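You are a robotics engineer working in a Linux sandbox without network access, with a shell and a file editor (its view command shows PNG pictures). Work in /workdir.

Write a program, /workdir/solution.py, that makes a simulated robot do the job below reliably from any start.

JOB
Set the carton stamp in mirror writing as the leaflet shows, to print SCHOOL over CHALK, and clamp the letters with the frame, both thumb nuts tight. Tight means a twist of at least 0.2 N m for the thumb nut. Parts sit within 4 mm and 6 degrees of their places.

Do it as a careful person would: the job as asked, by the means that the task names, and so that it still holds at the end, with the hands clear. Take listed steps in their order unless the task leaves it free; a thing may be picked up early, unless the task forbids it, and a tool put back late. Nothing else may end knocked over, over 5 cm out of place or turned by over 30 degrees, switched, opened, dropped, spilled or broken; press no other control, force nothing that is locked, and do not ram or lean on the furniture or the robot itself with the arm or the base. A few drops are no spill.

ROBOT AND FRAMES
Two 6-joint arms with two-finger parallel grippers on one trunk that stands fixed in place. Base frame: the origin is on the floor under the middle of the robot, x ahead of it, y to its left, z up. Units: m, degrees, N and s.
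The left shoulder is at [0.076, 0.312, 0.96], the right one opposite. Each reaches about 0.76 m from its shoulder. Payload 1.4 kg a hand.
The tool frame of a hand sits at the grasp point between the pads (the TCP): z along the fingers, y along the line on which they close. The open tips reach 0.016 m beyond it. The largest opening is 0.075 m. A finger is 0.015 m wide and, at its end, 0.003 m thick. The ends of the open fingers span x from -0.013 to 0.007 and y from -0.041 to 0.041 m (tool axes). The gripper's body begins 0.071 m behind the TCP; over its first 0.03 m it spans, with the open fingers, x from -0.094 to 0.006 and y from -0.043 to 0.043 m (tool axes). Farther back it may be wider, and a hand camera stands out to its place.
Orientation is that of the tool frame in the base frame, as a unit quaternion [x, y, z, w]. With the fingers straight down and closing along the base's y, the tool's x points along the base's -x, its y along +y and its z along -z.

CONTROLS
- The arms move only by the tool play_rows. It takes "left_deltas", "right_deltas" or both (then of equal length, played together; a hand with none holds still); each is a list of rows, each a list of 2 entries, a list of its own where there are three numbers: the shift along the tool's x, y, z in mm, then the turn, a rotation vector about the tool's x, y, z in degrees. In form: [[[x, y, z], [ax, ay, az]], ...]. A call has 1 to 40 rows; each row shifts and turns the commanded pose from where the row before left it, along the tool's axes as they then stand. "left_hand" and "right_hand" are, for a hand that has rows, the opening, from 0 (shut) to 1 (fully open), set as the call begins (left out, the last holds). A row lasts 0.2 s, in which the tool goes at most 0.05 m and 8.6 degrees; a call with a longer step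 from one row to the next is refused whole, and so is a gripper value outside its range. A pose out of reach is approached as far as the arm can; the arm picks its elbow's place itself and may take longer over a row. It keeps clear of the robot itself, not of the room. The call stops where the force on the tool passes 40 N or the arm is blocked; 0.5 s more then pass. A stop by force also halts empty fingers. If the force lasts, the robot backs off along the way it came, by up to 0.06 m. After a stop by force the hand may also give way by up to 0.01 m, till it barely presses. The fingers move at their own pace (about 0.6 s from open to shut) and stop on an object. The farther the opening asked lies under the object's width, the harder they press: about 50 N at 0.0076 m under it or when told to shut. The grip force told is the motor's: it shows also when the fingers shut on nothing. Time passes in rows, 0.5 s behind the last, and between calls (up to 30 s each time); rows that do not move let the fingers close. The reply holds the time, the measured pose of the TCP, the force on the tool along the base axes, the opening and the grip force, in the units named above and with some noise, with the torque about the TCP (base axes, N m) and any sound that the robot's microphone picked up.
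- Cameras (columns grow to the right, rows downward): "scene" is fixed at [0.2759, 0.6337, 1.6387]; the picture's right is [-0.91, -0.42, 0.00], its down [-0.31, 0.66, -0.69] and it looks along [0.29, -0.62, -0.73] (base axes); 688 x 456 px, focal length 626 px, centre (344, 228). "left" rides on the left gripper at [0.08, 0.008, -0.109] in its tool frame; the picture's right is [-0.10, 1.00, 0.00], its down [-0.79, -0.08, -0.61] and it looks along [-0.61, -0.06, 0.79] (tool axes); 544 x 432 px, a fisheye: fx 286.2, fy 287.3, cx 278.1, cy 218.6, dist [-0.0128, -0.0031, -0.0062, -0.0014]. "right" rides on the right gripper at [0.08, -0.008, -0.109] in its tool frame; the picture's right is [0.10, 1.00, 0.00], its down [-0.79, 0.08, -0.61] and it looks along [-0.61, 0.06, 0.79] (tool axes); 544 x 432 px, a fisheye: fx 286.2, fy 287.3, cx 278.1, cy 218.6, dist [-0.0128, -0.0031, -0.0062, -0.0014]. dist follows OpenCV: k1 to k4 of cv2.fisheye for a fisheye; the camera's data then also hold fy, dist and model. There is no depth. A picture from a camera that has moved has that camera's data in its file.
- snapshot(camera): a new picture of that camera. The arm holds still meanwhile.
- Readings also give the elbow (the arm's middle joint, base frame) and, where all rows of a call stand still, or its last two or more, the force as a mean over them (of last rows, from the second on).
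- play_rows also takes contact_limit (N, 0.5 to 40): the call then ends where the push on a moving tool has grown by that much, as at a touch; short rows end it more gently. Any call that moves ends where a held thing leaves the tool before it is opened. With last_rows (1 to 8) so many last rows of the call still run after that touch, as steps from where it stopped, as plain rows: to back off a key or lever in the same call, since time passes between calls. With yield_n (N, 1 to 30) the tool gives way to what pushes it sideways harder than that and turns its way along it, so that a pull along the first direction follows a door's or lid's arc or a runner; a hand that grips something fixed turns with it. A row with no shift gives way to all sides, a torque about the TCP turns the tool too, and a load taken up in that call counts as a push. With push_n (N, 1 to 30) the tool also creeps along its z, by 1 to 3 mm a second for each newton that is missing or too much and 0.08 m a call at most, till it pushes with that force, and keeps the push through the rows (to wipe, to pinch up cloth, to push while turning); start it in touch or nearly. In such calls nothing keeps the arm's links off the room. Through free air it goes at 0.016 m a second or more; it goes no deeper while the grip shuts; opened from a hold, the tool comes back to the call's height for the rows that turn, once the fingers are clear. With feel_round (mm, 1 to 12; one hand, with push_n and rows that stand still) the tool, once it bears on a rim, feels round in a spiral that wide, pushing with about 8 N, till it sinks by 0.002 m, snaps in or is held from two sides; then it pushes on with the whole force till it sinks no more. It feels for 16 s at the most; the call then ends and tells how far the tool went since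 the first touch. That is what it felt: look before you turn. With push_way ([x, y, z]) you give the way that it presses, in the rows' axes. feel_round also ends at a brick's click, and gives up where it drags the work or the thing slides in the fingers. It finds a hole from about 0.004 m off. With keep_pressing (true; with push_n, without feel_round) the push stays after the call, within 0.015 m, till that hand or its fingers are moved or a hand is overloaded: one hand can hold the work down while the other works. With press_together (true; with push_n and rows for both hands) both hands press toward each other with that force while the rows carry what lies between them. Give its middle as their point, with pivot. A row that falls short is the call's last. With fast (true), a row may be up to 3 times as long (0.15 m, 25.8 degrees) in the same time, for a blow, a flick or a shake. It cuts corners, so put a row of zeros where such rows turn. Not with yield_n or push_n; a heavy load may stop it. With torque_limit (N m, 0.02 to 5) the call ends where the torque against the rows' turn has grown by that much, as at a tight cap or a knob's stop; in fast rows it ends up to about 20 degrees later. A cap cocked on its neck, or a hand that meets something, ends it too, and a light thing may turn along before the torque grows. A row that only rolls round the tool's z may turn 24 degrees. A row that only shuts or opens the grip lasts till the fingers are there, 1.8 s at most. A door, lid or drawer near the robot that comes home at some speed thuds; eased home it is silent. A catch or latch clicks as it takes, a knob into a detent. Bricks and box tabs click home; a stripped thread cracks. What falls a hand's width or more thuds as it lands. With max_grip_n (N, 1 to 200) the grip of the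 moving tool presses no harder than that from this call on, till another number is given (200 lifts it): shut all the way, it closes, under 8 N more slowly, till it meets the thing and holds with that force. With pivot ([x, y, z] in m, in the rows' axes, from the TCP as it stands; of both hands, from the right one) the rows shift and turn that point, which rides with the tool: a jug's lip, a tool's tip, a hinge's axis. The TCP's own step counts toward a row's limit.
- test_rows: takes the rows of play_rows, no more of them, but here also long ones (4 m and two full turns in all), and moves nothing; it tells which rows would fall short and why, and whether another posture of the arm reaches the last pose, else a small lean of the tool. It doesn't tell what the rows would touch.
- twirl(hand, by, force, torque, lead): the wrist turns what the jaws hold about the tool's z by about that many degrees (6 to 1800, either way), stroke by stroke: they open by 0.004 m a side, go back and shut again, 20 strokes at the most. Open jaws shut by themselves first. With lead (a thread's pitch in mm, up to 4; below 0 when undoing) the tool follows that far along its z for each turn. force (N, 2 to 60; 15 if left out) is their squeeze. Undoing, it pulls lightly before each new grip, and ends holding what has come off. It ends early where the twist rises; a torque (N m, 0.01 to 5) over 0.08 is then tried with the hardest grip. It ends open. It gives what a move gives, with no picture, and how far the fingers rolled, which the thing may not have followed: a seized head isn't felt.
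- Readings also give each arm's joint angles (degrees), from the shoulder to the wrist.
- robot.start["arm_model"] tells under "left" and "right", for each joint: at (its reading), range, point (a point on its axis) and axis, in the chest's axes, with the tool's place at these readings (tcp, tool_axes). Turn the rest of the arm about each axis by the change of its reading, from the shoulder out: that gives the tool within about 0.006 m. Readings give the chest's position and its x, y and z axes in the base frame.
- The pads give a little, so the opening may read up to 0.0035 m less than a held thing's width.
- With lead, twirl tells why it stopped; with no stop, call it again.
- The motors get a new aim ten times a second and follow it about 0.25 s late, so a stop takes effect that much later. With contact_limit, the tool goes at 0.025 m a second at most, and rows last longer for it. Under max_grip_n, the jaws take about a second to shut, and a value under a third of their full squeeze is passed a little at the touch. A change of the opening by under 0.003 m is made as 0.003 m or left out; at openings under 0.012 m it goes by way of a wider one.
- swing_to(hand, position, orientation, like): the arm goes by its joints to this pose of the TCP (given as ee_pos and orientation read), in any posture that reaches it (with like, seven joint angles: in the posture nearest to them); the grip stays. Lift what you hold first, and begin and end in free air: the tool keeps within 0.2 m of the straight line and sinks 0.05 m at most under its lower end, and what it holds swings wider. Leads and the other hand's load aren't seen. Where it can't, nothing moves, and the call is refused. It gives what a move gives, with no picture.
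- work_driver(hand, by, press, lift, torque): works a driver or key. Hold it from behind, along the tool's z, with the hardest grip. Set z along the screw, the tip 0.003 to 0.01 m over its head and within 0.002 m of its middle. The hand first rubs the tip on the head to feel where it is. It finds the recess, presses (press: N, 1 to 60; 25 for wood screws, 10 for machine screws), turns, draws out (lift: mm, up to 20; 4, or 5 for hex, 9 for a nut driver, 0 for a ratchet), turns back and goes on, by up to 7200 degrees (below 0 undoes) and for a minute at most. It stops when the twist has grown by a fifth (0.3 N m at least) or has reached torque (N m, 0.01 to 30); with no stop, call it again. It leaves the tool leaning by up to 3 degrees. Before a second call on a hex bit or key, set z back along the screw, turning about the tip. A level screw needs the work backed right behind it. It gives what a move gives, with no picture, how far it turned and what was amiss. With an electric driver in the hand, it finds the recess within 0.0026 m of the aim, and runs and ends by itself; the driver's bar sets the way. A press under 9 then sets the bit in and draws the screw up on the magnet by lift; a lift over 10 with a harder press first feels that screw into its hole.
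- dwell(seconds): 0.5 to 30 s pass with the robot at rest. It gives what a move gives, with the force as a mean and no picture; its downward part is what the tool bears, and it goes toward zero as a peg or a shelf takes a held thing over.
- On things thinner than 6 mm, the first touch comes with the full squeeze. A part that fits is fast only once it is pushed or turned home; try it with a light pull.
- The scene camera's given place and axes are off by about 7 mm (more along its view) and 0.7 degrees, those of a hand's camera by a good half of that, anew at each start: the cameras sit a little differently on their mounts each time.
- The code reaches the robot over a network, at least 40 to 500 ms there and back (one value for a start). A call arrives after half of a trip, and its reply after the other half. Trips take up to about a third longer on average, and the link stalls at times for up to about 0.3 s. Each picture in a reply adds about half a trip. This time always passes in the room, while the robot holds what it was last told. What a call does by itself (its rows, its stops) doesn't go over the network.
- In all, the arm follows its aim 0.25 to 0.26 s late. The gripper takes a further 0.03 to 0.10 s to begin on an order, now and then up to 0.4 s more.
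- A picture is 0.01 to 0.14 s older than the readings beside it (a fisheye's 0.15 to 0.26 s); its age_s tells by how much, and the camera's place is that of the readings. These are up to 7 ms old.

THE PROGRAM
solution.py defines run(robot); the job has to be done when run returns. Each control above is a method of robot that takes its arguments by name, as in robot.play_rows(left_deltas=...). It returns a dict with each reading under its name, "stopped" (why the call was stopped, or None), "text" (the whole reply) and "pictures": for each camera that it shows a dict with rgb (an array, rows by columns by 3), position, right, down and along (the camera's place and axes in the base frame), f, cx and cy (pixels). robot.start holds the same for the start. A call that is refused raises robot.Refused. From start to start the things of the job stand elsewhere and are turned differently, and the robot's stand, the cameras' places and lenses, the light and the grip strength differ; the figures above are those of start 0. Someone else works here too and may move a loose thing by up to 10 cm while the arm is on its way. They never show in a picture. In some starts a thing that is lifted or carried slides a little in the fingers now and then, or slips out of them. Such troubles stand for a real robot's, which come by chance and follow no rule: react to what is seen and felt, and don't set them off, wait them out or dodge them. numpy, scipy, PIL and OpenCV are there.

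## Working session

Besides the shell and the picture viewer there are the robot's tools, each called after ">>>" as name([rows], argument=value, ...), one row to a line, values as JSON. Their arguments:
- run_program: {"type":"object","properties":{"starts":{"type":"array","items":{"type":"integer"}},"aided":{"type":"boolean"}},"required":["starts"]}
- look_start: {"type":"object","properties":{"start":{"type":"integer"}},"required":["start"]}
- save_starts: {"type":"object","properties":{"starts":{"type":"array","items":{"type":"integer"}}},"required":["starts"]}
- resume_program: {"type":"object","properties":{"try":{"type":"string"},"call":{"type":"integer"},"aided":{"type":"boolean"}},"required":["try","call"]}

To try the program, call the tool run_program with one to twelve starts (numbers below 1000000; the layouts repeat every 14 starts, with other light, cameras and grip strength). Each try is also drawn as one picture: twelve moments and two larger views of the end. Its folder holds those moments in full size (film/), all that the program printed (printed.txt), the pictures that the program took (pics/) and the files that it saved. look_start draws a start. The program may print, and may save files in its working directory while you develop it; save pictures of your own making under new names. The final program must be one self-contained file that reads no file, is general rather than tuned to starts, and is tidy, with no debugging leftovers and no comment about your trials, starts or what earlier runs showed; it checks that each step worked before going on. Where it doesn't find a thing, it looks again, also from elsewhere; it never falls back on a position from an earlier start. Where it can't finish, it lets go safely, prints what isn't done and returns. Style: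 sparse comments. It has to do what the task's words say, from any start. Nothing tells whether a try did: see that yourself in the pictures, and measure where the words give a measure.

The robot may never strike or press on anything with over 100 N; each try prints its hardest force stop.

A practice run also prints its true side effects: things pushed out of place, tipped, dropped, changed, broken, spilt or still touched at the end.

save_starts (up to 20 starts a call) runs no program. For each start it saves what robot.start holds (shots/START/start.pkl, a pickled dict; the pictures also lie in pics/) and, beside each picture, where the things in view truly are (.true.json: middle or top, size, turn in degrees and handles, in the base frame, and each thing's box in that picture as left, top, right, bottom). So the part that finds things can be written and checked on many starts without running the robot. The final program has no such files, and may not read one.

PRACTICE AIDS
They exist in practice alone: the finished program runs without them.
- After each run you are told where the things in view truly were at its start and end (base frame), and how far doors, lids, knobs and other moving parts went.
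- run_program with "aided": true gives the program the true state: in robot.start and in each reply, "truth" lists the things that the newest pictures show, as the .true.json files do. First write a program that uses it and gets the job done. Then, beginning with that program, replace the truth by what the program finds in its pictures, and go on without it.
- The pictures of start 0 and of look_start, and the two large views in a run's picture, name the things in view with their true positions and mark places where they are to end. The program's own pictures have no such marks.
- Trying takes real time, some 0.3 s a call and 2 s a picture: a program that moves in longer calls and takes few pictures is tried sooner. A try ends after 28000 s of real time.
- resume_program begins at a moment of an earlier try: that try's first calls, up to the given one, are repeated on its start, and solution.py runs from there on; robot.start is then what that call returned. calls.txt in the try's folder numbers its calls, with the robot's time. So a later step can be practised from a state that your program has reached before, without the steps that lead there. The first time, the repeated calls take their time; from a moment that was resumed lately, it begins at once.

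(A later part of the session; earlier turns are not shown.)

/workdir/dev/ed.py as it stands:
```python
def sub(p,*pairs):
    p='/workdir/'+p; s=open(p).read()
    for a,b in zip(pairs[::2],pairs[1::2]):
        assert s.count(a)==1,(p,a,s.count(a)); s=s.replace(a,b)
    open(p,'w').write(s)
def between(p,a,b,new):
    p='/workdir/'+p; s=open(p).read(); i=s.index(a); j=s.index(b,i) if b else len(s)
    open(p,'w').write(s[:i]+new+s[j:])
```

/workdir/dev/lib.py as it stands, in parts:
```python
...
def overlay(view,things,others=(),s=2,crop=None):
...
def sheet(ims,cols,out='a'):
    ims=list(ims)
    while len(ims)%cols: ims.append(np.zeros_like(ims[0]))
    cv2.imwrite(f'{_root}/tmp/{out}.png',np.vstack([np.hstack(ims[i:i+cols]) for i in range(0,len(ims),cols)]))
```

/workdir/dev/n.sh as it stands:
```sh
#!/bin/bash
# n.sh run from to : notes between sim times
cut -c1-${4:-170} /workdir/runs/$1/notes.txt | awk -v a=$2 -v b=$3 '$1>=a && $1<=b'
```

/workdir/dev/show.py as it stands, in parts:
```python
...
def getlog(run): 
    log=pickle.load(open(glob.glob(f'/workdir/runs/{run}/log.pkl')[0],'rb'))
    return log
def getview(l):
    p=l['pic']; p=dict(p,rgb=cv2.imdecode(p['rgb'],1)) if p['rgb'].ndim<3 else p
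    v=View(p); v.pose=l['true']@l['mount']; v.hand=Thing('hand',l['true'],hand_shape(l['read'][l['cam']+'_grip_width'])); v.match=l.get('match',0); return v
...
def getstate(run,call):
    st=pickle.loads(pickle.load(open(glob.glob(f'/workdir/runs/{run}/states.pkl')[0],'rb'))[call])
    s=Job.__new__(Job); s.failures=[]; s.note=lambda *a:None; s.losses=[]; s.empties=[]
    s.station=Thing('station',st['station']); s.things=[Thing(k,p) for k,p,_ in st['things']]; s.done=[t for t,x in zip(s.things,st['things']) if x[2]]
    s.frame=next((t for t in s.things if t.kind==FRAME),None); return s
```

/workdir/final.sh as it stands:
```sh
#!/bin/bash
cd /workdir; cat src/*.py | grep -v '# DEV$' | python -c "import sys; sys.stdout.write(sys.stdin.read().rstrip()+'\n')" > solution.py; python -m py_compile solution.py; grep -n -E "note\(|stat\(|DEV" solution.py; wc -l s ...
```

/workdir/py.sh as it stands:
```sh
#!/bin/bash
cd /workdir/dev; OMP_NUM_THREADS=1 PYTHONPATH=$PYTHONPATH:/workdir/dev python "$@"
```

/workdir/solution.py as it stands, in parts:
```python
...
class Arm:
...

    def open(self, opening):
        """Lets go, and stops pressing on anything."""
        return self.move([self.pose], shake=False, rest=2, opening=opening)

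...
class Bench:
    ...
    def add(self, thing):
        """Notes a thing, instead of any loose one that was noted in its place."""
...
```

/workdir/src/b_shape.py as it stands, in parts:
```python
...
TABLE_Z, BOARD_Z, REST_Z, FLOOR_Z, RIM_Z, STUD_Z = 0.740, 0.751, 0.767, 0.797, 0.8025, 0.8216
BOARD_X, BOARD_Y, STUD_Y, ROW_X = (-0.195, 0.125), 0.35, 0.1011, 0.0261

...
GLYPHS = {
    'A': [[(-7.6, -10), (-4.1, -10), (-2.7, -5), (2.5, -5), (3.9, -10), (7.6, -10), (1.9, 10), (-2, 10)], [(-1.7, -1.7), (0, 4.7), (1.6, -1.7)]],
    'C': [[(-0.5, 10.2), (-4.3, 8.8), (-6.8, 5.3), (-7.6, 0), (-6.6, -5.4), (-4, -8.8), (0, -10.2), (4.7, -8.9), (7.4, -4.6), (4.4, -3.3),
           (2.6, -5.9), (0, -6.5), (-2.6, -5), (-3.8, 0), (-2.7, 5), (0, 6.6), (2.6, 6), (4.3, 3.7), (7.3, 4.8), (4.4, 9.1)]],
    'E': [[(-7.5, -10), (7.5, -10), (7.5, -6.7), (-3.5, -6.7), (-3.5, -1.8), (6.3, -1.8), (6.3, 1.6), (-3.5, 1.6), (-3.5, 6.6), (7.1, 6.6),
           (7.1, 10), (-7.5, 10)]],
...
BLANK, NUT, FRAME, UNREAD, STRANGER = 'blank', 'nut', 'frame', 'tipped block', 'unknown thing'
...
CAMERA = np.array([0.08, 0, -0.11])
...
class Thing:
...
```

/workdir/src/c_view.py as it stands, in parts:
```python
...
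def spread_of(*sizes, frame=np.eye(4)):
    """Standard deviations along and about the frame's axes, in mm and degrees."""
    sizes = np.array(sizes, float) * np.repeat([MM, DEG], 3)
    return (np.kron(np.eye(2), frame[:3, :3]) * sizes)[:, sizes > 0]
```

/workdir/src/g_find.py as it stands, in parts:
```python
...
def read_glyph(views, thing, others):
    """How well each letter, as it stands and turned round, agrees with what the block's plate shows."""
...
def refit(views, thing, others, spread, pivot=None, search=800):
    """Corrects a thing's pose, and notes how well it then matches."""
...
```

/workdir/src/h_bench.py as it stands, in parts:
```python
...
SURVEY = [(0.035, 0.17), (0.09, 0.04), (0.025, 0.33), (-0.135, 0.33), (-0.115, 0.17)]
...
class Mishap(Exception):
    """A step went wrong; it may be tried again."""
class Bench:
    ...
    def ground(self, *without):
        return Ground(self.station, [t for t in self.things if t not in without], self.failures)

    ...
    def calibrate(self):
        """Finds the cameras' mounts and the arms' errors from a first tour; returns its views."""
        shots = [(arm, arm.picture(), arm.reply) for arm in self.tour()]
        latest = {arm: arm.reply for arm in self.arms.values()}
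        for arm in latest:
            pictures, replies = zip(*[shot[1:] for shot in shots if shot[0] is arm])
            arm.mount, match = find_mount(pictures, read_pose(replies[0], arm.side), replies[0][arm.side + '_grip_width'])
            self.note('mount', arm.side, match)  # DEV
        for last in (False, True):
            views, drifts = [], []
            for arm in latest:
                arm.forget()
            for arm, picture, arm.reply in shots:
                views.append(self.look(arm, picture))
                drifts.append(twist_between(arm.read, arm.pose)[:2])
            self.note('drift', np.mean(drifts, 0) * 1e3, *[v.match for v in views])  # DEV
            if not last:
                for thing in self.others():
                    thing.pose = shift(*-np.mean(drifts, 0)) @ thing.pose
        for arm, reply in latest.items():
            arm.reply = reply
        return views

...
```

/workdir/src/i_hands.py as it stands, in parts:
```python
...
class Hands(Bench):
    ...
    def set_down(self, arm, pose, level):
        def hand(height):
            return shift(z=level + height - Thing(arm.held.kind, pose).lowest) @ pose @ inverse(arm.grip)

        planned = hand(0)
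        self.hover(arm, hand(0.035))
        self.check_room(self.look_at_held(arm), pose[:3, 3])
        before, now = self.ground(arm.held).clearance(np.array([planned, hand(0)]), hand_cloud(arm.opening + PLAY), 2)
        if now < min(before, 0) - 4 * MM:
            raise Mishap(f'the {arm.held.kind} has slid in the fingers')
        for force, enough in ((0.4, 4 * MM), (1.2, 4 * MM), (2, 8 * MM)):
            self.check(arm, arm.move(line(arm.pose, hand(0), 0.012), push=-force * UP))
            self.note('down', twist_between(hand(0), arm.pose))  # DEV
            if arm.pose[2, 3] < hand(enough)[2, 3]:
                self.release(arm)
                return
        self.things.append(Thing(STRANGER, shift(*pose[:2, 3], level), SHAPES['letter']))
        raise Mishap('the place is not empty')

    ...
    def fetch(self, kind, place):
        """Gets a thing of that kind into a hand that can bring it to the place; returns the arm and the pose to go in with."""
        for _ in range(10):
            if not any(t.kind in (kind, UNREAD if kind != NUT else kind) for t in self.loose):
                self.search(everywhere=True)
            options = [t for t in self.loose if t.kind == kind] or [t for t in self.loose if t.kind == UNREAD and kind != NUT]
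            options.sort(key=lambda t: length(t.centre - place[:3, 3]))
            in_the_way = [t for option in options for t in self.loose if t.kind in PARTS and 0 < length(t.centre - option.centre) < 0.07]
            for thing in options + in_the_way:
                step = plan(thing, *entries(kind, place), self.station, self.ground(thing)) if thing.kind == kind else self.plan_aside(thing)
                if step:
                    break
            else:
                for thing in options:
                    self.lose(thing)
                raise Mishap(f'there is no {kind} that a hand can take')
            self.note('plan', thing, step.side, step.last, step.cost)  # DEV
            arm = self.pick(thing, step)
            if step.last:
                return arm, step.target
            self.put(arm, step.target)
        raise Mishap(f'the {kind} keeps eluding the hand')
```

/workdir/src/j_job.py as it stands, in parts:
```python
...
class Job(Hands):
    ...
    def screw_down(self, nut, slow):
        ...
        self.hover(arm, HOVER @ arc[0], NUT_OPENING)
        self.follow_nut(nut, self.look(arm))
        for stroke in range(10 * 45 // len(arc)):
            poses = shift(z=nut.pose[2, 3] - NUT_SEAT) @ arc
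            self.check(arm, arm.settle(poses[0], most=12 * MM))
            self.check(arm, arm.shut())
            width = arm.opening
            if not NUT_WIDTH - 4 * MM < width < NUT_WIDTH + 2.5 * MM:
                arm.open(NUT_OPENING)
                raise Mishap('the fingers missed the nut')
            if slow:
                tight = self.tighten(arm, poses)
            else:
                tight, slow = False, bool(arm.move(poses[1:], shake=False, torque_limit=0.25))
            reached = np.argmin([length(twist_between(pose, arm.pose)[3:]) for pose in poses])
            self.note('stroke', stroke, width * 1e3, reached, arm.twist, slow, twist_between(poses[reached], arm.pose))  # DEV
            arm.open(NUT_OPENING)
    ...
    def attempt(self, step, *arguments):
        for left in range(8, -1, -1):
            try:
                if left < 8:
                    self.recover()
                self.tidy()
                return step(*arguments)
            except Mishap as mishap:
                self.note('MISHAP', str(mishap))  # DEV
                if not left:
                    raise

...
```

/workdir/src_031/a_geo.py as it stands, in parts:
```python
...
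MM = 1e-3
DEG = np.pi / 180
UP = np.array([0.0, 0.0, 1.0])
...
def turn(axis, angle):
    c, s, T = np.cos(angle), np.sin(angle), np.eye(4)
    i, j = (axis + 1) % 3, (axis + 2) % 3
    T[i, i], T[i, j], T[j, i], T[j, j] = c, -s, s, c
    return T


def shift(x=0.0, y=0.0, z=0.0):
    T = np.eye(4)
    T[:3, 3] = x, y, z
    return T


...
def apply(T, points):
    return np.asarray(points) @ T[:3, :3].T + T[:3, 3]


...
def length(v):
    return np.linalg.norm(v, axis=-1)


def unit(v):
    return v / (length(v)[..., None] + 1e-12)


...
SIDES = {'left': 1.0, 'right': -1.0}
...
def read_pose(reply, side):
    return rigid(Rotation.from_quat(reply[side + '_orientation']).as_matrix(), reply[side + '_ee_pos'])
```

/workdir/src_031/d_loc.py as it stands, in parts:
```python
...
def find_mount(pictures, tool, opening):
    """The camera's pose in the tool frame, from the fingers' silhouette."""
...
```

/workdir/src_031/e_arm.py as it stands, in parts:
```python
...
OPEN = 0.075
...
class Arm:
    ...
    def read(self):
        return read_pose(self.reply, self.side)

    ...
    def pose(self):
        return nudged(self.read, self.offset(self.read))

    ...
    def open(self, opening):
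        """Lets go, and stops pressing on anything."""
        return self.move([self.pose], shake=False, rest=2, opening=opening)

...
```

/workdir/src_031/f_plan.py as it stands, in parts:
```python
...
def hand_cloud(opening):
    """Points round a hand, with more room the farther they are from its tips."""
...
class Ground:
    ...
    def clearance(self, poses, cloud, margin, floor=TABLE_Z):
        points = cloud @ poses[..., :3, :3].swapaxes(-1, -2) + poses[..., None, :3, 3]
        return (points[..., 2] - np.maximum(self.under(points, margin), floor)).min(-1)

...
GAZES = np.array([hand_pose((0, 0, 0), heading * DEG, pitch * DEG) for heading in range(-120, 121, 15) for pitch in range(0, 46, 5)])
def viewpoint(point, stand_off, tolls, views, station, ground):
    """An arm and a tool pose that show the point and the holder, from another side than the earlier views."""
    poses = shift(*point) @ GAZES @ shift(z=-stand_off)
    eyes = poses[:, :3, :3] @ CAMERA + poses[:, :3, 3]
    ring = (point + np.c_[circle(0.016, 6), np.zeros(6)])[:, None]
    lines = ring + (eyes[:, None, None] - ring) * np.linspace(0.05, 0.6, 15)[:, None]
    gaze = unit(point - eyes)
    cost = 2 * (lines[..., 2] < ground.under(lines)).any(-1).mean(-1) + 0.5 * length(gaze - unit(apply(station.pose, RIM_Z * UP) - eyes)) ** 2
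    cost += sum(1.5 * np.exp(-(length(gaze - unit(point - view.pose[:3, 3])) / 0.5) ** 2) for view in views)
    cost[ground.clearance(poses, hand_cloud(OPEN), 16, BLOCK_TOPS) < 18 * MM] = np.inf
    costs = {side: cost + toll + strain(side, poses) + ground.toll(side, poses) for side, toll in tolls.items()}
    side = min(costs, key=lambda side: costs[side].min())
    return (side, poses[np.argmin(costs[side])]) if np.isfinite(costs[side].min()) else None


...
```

```bash
cd /workdir && dev/n.sh 032_start49 49 900 135 | grep -v -E " found .* e[0-9]{2,3} .* t[0-2]$| doubt| down | shut " | head -75
```

```text
97 c29 #20 inspect blank m0.78 e76 (-108,246,765) y93 t0
116 c35 #23 inspect0 K m0.55 e49 (-16,382,755) y72 t98
116 c35 #23 inspect K m0.60 e65 (-16,382,755) y72 t98
116 c35 #23 found K m0.60 e65 (-16,382,755) y72 t98
139 c42 #26 inspect letter m0.73 e87 (104,-115,765) y8 t1
166 c49 #29 inspect blank m0.35 e-7 (-26,402,762) y-75 t154
183 c55 #32 inspect O m0.75 e99 (45,217,766) y128 t1
204 c62 #35 inspect0 nut m0.47 e8 (114,-141,748) y-151 t28
204 c62 #35 inspect nut m0.56 e17 (114,-141,748) y-152 t28
229 c68 #38 inspect blank m0.81 e41 (129,-70,755) y-97 t115
229 c68 #38 found tipped block m0.81 e41 (129,-70,755) y-97 t115
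229 c68 #38 STEP set_block S 0.03 0
229 c68 #38 MISHAP there is no S that a hand can take
255 c75 #41 inspect0 letter m0.48 e17 (135,-91,756) y-122 t120
255 c75 #41 inspect blank m0.54 e21 (137,-88,758) y-2 t39
288 c81 #44 inspect0 blank m0.45 e12 (150,-27,756) y-69 t32
288 c81 #44 inspect blank m0.42 e6 (165,-14,756) y-173 t104
320 c87 #47 inspect0 blank m0.61 e28 (133,-26,755) y35 t174
320 c87 #47 inspect blank m0.51 e22 (147,-32,759) y23 t80
433 c116 #60 inspect0 K m0.50 e32 (-16,382,755) y72 t97
433 c116 #60 inspect K m0.59 e62 (-16,382,755) y73 t98
433 c116 #60 found K m0.59 e62 (-16,382,755) y73 t98
460 c122 #63 inspect blank m0.80 e84 (-108,246,764) y-88 t0
479 c126 #64 pick S m0.60 e25 (104,-117,766) y-170 t2 [0.6 0.1 -0.3 -0.3 -0.3 1.2] 0.65 8.23 7.63
492 c131 #65 held S m0.68 e27 (-55,-301,796) y-141 t9 [3.5 -0.3 0.5 0.5 8.6 0.3] 0.67
492 c131 #65 MISHAP the S has slid in the fingers
502 c135 #66 held S m0.62 e26 (5,-193,797) y-180 t1 [-0.3 -0.0 0.4 0.1 -0.1 -0.1] 0.63
522 c145 #70 inspect S m0.73 e124 (5,-193,766) y-179 t1
522 c145 #70 plan S m0.73 e124 (5,-193,766) y-179 t1 right False 1.45
530 c148 #71 pick S m0.74 e46 (5,-194,766) y180 t2 [0.2 -0.5 0.3 -0.5 -1.1 -1.2] 0.77 9.36 9.01
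542 c153 #72 held S m0.51 e15 (-54,-301,804) y-160 t2 [-0.6 -0.3 -0.5 0.2 1.7 0.1] 0.70
549 c157 #73 plan S m0.64 e30 (-55,-298,766) y-156 t1 right True 0.40
557 c160 #74 pick S m0.73 e44 (-56,-298,766) y-159 t1 [-0.6 -0.8 0.8 -1.8 -0.8 -2.8] 0.84 8.77 8.33
576 c166 #75 held S m0.51 e14 (26,-45,855) y-0 t13 [0.0 -0.4 0.7 -0.0 0.6 -0.3] 0.73
591 c172 #75 home [-0.1 -1.8 0.2 -0.1 0.1 -0.5]
594 c175 #76 sits S m0.80 e47 (26,-49,811) y-1 t2 [-0.3 1.6 -0.2 1.9 -0.2 -0.8] 0.69 9.66 9.26
594 c175 #76 STEP set_block C 0.03 1
594 c175 #76 plan C m0.76 e131 (68,273,766) y-153 t1 left False 2.93
609 c179 #77 pick C m0.70 e39 (69,273,766) y-152 t1 [0.6 0.2 -0.3 0.8 -0.8 0.9] 0.85 9.56 7.45
626 c186 #78 held C m0.56 e21 (-11,163,806) y-160 t6 [-0.8 0.2 -4.0 -0.1 6.0 -0.1] 0.69
626 c186 #78 MISHAP the C has slid in the fingers
635 c190 #79 held C m0.57 e21 (-68,314,804) y-160 t7 [0.4 0.0 -0.4 0.1 0.2 -0.3] 0.77
643 c194 #80 plan C m0.66 e34 (-68,317,766) y-160 t1 left False 2.70
652 c197 #81 pick C m0.72 e38 (-70,318,767) y-160 t1 [-1.3 0.1 0.9 -0.5 0.4 -0.1] 0.59 9.18 4.41
666 c202 #82 held C m0.48 e10 (-8,164,801) y-81 t7 [-0.9 0.0 -1.3 -0.1 7.3 0.5] 0.61
666 c202 #82 MISHAP the C has slid in the fingers
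675 c206 #83 held C m0.63 e23 (-40,314,801) y-101 t8 [-0.1 -0.0 0.3 0.4 0.1 -0.3] 0.64
683 c210 #84 plan C m0.70 e36 (-40,315,766) y-101 t0 left False 2.69
689 c213 #85 pick C m0.71 e37 (-41,315,766) y-100 t0 [-0.8 0.2 0.2 -0.2 0.1 0.2] 0.64 9.60 3.65
704 c219 #86 held C m0.56 e21 (-11,166,798) y-79 t9 [2.4 0.1 -0.9 -0.8 8.5 -0.2] 0.62
704 c219 #86 MISHAP the C has slid in the fingers
714 c223 #87 held C m0.61 e23 (-40,314,799) y-140 t1 [-0.2 -0.0 0.3 -0.2 0.3 0.4] 0.51
736 c233 #91 inspect C m0.77 e133 (-40,315,766) y-140 t0
736 c233 #91 plan C m0.77 e133 (-40,315,766) y-140 t0 left False 2.70
745 c236 #92 pick C m0.74 e39 (-40,316,767) y-140 t1 [0.1 0.9 0.6 0.0 -0.2 0.7] 0.70 9.61 3.72
758 c241 #93 held C m0.66 e28 (-10,165,799) y-80 t9 [2.8 0.0 0.2 -0.3 9.2 -0.5] 0.62
758 c241 #93 MISHAP the C has slid in the fingers
768 c245 #94 held C m0.65 e27 (-38,316,800) y-139 t1 [-0.2 0.1 0.3 -0.7 -0.0 0.2] 0.49
789 c255 #98 inspect C m0.77 e133 (-40,314,766) y-141 t0
789 c255 #98 plan C m0.77 e133 (-40,314,766) y-141 t0 left False 2.70
798 c258 #99 pick C m0.77 e44 (-40,314,766) y-141 t1 [0.2 0.4 0.2 0.1 -0.2 0.3] 0.70 9.52 3.33
814 c264 #100 held C m0.67 e27 (-9,165,799) y-79 t9 [1.7 0.1 -0.8 -0.6 9.0 -0.8] 0.61
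814 c264 #100 MISHAP the C has slid in the fingers
824 c268 #101 held C m0.68 e30 (-41,314,800) y-140 t0 [-0.2 0.1 0.3 -0.7 -0.1 0.2] 0.50
846 c278 #105 inspect C m0.76 e131 (-38,314,766) y-141 t0
846 c278 #105 plan C m0.76 e131 (-38,314,766) y-141 t0 left False 2.70
854 c281 #106 pick C m0.78 e44 (-38,315,766) y-140 t1 [0.3 0.6 0.4 0.2 -0.4 0.6] 0.68 9.62 3.53
867 c286 #107 held C m0.57 e20 (-8,165,805) y-80 t1 [-2.2 -0.1 0.1 -0.1 0.5 -0.1] 0.65
875 c290 #108 plan C m0.70 e35 (-10,164,766) y-80 t1 right False 1.57
890 c294 #109 pick C m0.76 e42 (-10,165,766) y-81 t1 [-0.1 0.7 0.2 -0.5 -0.7 -0.8] 0.74 9.72 3.86
```

```bash
cd /workdir && cat > dev/q.py <<'E'
from show import *
L=getlog('032_start49')
th=[Thing(k,p) for k,p in L[26]['things']]
b=[t for t in th if t.kind=='letter'][0]; others=[t for t in th if t is not b]
vs=[getview(L[i]) for i in (24,25,26)]
for v in vs+[None]:
    a=read_glyph([v] if v else vs,b,others); print(list(GLYPHS)[np.argmax(a)//2],np.sort(a.ravel())[-3:], v and unit(v.pose[:3,3]-b.centre), v and length(v.pose[:3,3]-b.centre), v and v.match)
for tu in (0,np.pi):
    s=refit(vs,Thing('S',b.pose@turn(2,tu)),others,spread_of(0.5, 0.5, 0.3, 0.5, 0.5, 1),search=0); a=read_glyph(vs,s,others); print(s.match,a[-1],np.sort(a.ravel())[-3:])
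sheet([overlay(v,[b],s=5,crop=(b.centre,35)) for v in vs],3)
E
./py.sh q.py; for r in 30:660:760 32:1610:1700 45:460:530 46:930:1010; do IFS=: read s a b <<< $r; dev/n.sh 032_start$s $a $b 120 | grep -E "pick|shut|held|inspect|found" | grep -v MISHAP | head -6; echo; done
```

```text
S [0.63 0.74 0.78] [-0.64 -0.68  0.36] 0.23202743555499233 0.6849656801684127
S [0.6  0.74 0.77] [-0.63 -0.68  0.36] 0.2299857682758577 0.6557682559546839
S [0.62 0.73 0.76] [-0.63 -0.68  0.36] 0.22923849568993648 0.6584522923249607
S [0.62 0.73 0.77] None None None
0.6304257283158663 [0.72 0.76] [0.62 0.72 0.76]
0.6154220998626801 [0.76 0.72] [0.62 0.72 0.76]
668 c263 #77 pick H m0.70 e40 (-159,-298,765) y-101 t0 [0.9 0.3 -1.0 0.3 -0.6 -0.1] 0.77 9.41 9.40
673 c265 #77 shut 25.30 [-0.8 0.9 -0.9 0.2 0.0 -0.0]
676 c266 #77   >> heard: thud / stopped in row 8 (right hand): the held thing left the tool; the commanded pose is now t
693 c274 #80 inspect letter m0.67 e63 (-136,-301,761) y79 t90
693 c274 #80 found tipped block m0.67 e63 (-136,-301,761) y79 t90
706 c277 #81 pick tipped block m0.67 e16 (-138,-301,761) y-102 t90 [-0.3 -0.3 0.1 -0.1 0.3 -0.7] 0.78

1619 c609 #117 pick nut m0.69 e20 (61,-285,759) y75 t1 [-0.1 -0.3 0.6 0.5 0.8 0.2] 0.84
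1624 c611 #117 shut 23.10 [0.8 0.5 0.5 -0.0 -0.1 0.2]
1627 c612 #117   >> stopped in row 6 (right hand): the held thing left the tool; the commanded pose is now the measured 
1642 c620 #120 inspect blank m0.24 e-27 (46,-242,766) y74 t160
1642 c620 #120 found nut m0.71 e60 (54,-284,758) y-0 t0
1652 c623 #121 pick nut m0.72 e22 (55,-285,758) y74 t1 [0.8 -0.2 0.3 0.4 1.2 -1.1] 0.81

465 c194 #53 pick A m0.55 e19 (11,-343,766) y129 t2 [0.3 -0.6 -0.2 -1.6 -0.2 0.6] 0.81 9.18 2.44
470 c196 #53 shut 18.90 [0.4 -0.5 1.2 0.0 -0.2 -0.1]
472 c197 #53   >> stopped in row 6 (right hand): the held thing left the tool; the commanded pose is now the measured on
491 c205 #56 inspect A m0.68 e104 (3,-341,766) y126 t1
491 c205 #56 found A m0.68 e104 (3,-341,766) y126 t1
501 c208 #57 pick A m0.47 e10 (4,-342,765) y127 t1 [1.0 -1.2 -0.4 -1.0 -0.2 1.2] 0.85 9.10 2.55

939 c388 #92 pick tipped block m0.72 e23 (-65,374,750) y-30 t89 [1.3 -0.1 -0.6 0.9 -0.4 0.7] 0.89
944 c390 #92 shut 25.20 [-0.9 -0.7 1.6 -0.1 0.0 -0.0]
946 c391 #92   >> stopped in row 4 (left hand): the held thing left the tool; the commanded pose is now the measured one
967 c399 #95 inspect blank m0.76 e75 (-72,388,751) y159 t91
967 c399 #95 found tipped block m0.76 e75 (-72,388,751) y159 t91
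976 c402 #96 pick tipped block m0.80 e26 (-72,388,751) y-21 t90 [-0.0 0.4 0.3 0.5 0.5 0.0] 0.64
```

View /workdir/tmp/a.png

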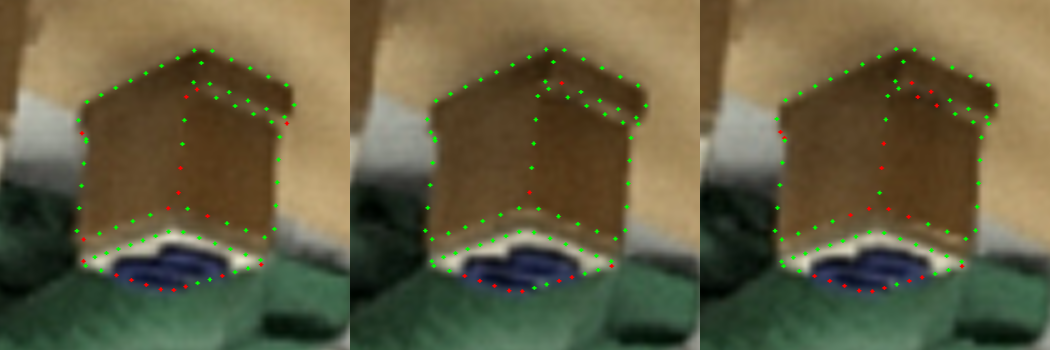

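```bash
cd /workdir && python - <<'E'
exec(open('dev/ed.py').read())
sub('src/i_hands.py',
"""        if now < min(before, 0) - 4 * MM:
            raise Mishap(f'the {arm.held.kind} has slid in the fingers')
""",
"""        if now < min(before, 0) - 2 * MM:  # no room to make up for a slide
            pose = planned @ arm.grip
""",
"""            options = [t for t in self.loose if t.kind == kind] or [t for t in self.loose if t.kind == UNREAD and kind != NUT]
            options.sort(key=lambda t: length(t.centre - place[:3, 3]))
""",
"""            wanted = next((k for k in kinds if any(t.kind == k for t in self.loose)), None)
            options = sorted((t for t in self.loose if t.kind == wanted), key=lambda t: length(t.centre - place[:3, 3]))
""",
"""        for _ in range(10):
            if not any(t.kind in (kind, UNREAD if kind != NUT else kind) for t in self.loose):
""",
"""        kinds = [NUT] if kind == NUT else [kind, UNREAD, 'letter']
        for _ in range(10):
            if not any(t.kind in kinds[:2] for t in self.loose):
""")
sub('src/f_plan.py',
"""    poses = shift(*point) @ GAZES @ shift(z=-stand_off)
""",
"""    poses = np.vstack([shift(*point + rise * UP) @ GAZES @ shift(z=-stand_off) for rise in (0, 0.06)])
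""",
"""    cost[ground.clearance(poses, hand_cloud(OPEN)""",
"""    cost[len(GAZES):] += 0.6
    cost[ground.clearance(poses, hand_cloud(OPEN)""")
E
cat > dev/q.py <<'E'
from show import *
s=getstate('032_start49',68); g=s.ground()
class V: pass
for xy in ((104,-115),(104,0),(100,100),(110,300),(-16,382),(-100,200),(0,0)):
    p=apply(s.station.pose,(xy[0]*MM,xy[1]*MM,0.763 if xy[0] else 0.826)); views=[]; out=[]
    for k in range(3):
        c=viewpoint(p,0.08,dict(left=0,right=0),views,s.station,g) or viewpoint(p,0.14,dict(left=0,right=0),views,s.station,g)
        if c:
            v=V(); v.pose=shift(*apply(c[1],CAMERA)); views.append(v); e=v.pose[:3,3]-p; out.append(f"{c[0][0]} el{np.arcsin(unit(e)[2])/DEG:.0f} az{np.arctan2(-e[1],-e[0])/DEG:.0f} d{length(e):.2f}")
    print(xy,out)
for side,(x,y) in itertools.product(SIDES,SURVEY):
    p=apply(s.station.pose,(x,y*SIDES[side],0.763)); c=viewpoint(p,0.15,{side:0},[],s.station,g); e=apply(c[1],CAMERA)-p; print(f"el{np.arcsin(unit(e)[2])/DEG:.0f} d{length(e):.2f}",end='; ')
E
./py.sh q.py; dev/n.sh 032_start43 1590 1660 140;  dev/n.sh 032_start46 480 510 140; dev/n.sh 032_start32 440 460 140
```

```text
(104, -115) ['r el40 az-0 d0.24', 'r el22 az45 d0.21', 'r el36 az-30 d0.24']
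(104, 0) ['r el36 az15 d0.24', 'r el36 az-0 d0.24', 'r el36 az30 d0.24']
(100, 100) ['l el27 az-30 d0.26', 'r el32 az15 d0.26', 'r el38 az45 d0.29']
(110, 300) ['l el22 az-30 d0.21', 'l el22 az-0 d0.21', 'l el22 az-45 d0.21']
(-16, 382) ['l el37 az-30 d0.21', 'l el37 az-75 d0.21', 'l el37 az30 d0.21']
(-100, 200) ['l el37 az-105 d0.21', 'l el37 az-30 d0.21', 'l el42 az30 d0.21']
(0, 0) ['r el32 az15 d0.21', 'r el22 az75 d0.21', 'l el22 az-45 d0.21']
el28 d0.27; el28 d0.27; el28 d0.27; el48 d0.27; el38 d0.27; el28 d0.27; el28 d0.27; el28 d0.27; el28 d0.27; el43 d0.27; 1593 c623 #115 stroke 11 24.60 15 0.07 False [1.9 -0.5 -0.5 0.6 -0.2 -0.1]
1599 c626 #116 nut nut m0.66 e19 (0,-102,820) y-0 t0 2.41 [0.3 -0.5 0.1 0.3 -0.2 0.0] 0.69
1612 c631 #116 stroke 12 24.60 15 0.06 False [1.5 -0.5 -4.8 0.8 0.3 0.6]
1629 c638 #116 MISHAP the fingers missed the nut
1631 c639 #116 arc right 16 50.00
1636 c642 #117 nut nut m0.70 e22 (-0,-101,820) y-0 t1 2.01 [-0.2 -0.3 -0.1 0.7 -0.7 0.0] 0.77
1644 c645 #117 stroke 0 23.10 15 0.06 False [2.0 -1.4 1.7 0.6 -0.2 0.7]
484 c197 #55 shut 25.00 [0.4 0.9 0.3 0.3 0.0 -0.1]
496 c202 #56 held O m0.51 e14 (18,32,860) y-0 t14 [-0.1 -0.2 0.1 0.2 -2.0 -0.4] 0.78
504 c205 #56 miss [3.5 3.7 -16.3 -0.4 1.2 0.1] [3.2 1.1 0.5 0.0 -0.3 -0.0]
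504 c205 #56 MISHAP the right arm stopped: something is in the way
450 c161 #48 held O m0.47 e10 (21,33,862) y-0 t14 [0.2 -0.2 -1.4 0.6 -0.4 -0.5] 0.72
456 c163 #48 miss [-0.4 3.2 -11.4 0.0 0.9 0.3] [-0.2 0.2 0.2 0.0 -0.2 -0.1]
456 c163 #48 MISHAP the right arm stopped: something is in the way
```

```bash
cd /workdir && python - <<'E'
exec(open('dev/ed.py').read())
sub('src/j_job.py',"""    except Mishap as mishap:
        print(f'Gave up: {mishap}.""","""    except (Mishap, ValueError, robot.Refused) as reason:
        print(f'Gave up: {reason}.""")
E
./final.sh; python - <<'E'
import ast,re,collections
s=open('/workdir/solution.py').read(); t=ast.parse(s)
words=collections.Counter(re.findall(r'[A-Za-z_]\w*',s))
names=set()
for n in ast.walk(t):
    if isinstance(n,(ast.FunctionDef,ast.ClassDef)): names.add(n.name)
    if isinstance(n,ast.Name) and isinstance(n.ctx,ast.Store): names.add(n.id)
    if isinstance(n,ast.Attribute) and isinstance(n.ctx,ast.Store): names.add(n.attr)
    if isinstance(n,ast.arg): names.add(n.arg)
print('used once:',[n for n in names if words[n]==1])
for f in ast.walk(t):
    if isinstance(f,ast.FunctionDef):
        st={n.id for n in ast.walk(f) if isinstance(n,ast.Name) and isinstance(n.ctx,ast.Store)}|{a.arg for a in f.args.args}
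        ld={n.id for n in ast.walk(f) if isinstance(n,ast.Name) and isinstance(n.ctx,ast.Load)}
        u=st-ld-{'_','self'}
        if u: print(f.name,u)
print(max(map(len,s.split('\n'))), 'open(' in s.replace('arm.open(','').replace('def open(',''), 'truth' in s, 'pickle' in s)
E
tail -42 solution.py
```

```text
1851 solution.py
used once: ['BOARD_X', 'BOARD_Y']
explain {'mass'}
calibrate {'match'}
152 False False False
            try:
                if left < 8:
                    self.recover()
                self.tidy()
                return step(*arguments)
            except Mishap as mishap:
                if not left:
                    raise

    def work(self):
        self.find_station()
        self.survey(self.calibrate())
        for _ in range(3):
            for vacancy in self.vacancies():
                self.attempt(self.set_block, *vacancy)
            self.attempt(self.proofread)
            if not self.vacancies():
                break
        else:
            raise Mishap('the letters do not stay in their places')
        self.attempt(self.lay_frame)
        for end, slow in ((1, False), (-1, False), (1, True)):
            self.attempt(self.fit_nut, end, slow)

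    def undone(self):
        letters = [f'setting the {kind}' for kind, *_ in self.vacancies()]
        return letters + ['laying the frame on'] * (self.frame not in self.done) + ['tightening the thumb nuts']

    def leave(self):
        for _ in range(4):
            with contextlib.suppress(Mishap):
                self.recover()
                self.park()


def run(robot):
    job = Job(robot)
    try:
        job.work()
    except (Mishap, ValueError, robot.Refused) as reason:
        print(f'Gave up: {reason}. Not done: {", ".join(job.undone())}.')
    job.leave()
```

```bash
cd /workdir && grep -h " mount " runs/03*/notes.txt | awk '{print $6}' | sort -n | head -3; python - <<'E'
exec(open('dev/ed.py').read())
sub('src/b_shape.py',"BOARD_X, BOARD_Y, STUD_Y, ROW_X = (-0.195, 0.125), 0.35, 0.1011, 0.0261","STUD_Y, ROW_X = 0.1011, 0.0261")
sub('src/h_bench.py',"""            arm.mount, match = find_mount(pictures, read_pose(replies[0], arm.side), replies[0][arm.side + '_grip_width'])
""","""            mount, match = find_mount(pictures, read_pose(replies[0], arm.side), replies[0][arm.side + '_grip_width'])
            if match > 0.3:
                arm.mount = mount
""")
sub('src/j_job.py',"""                if not left:
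                    raise
""","""                if not left:
                    raise
                print(f'Trying again: {mishap}.')
""")
E
./final.sh
```

```text
0.71
0.75
0.75
1854 solution.py
```

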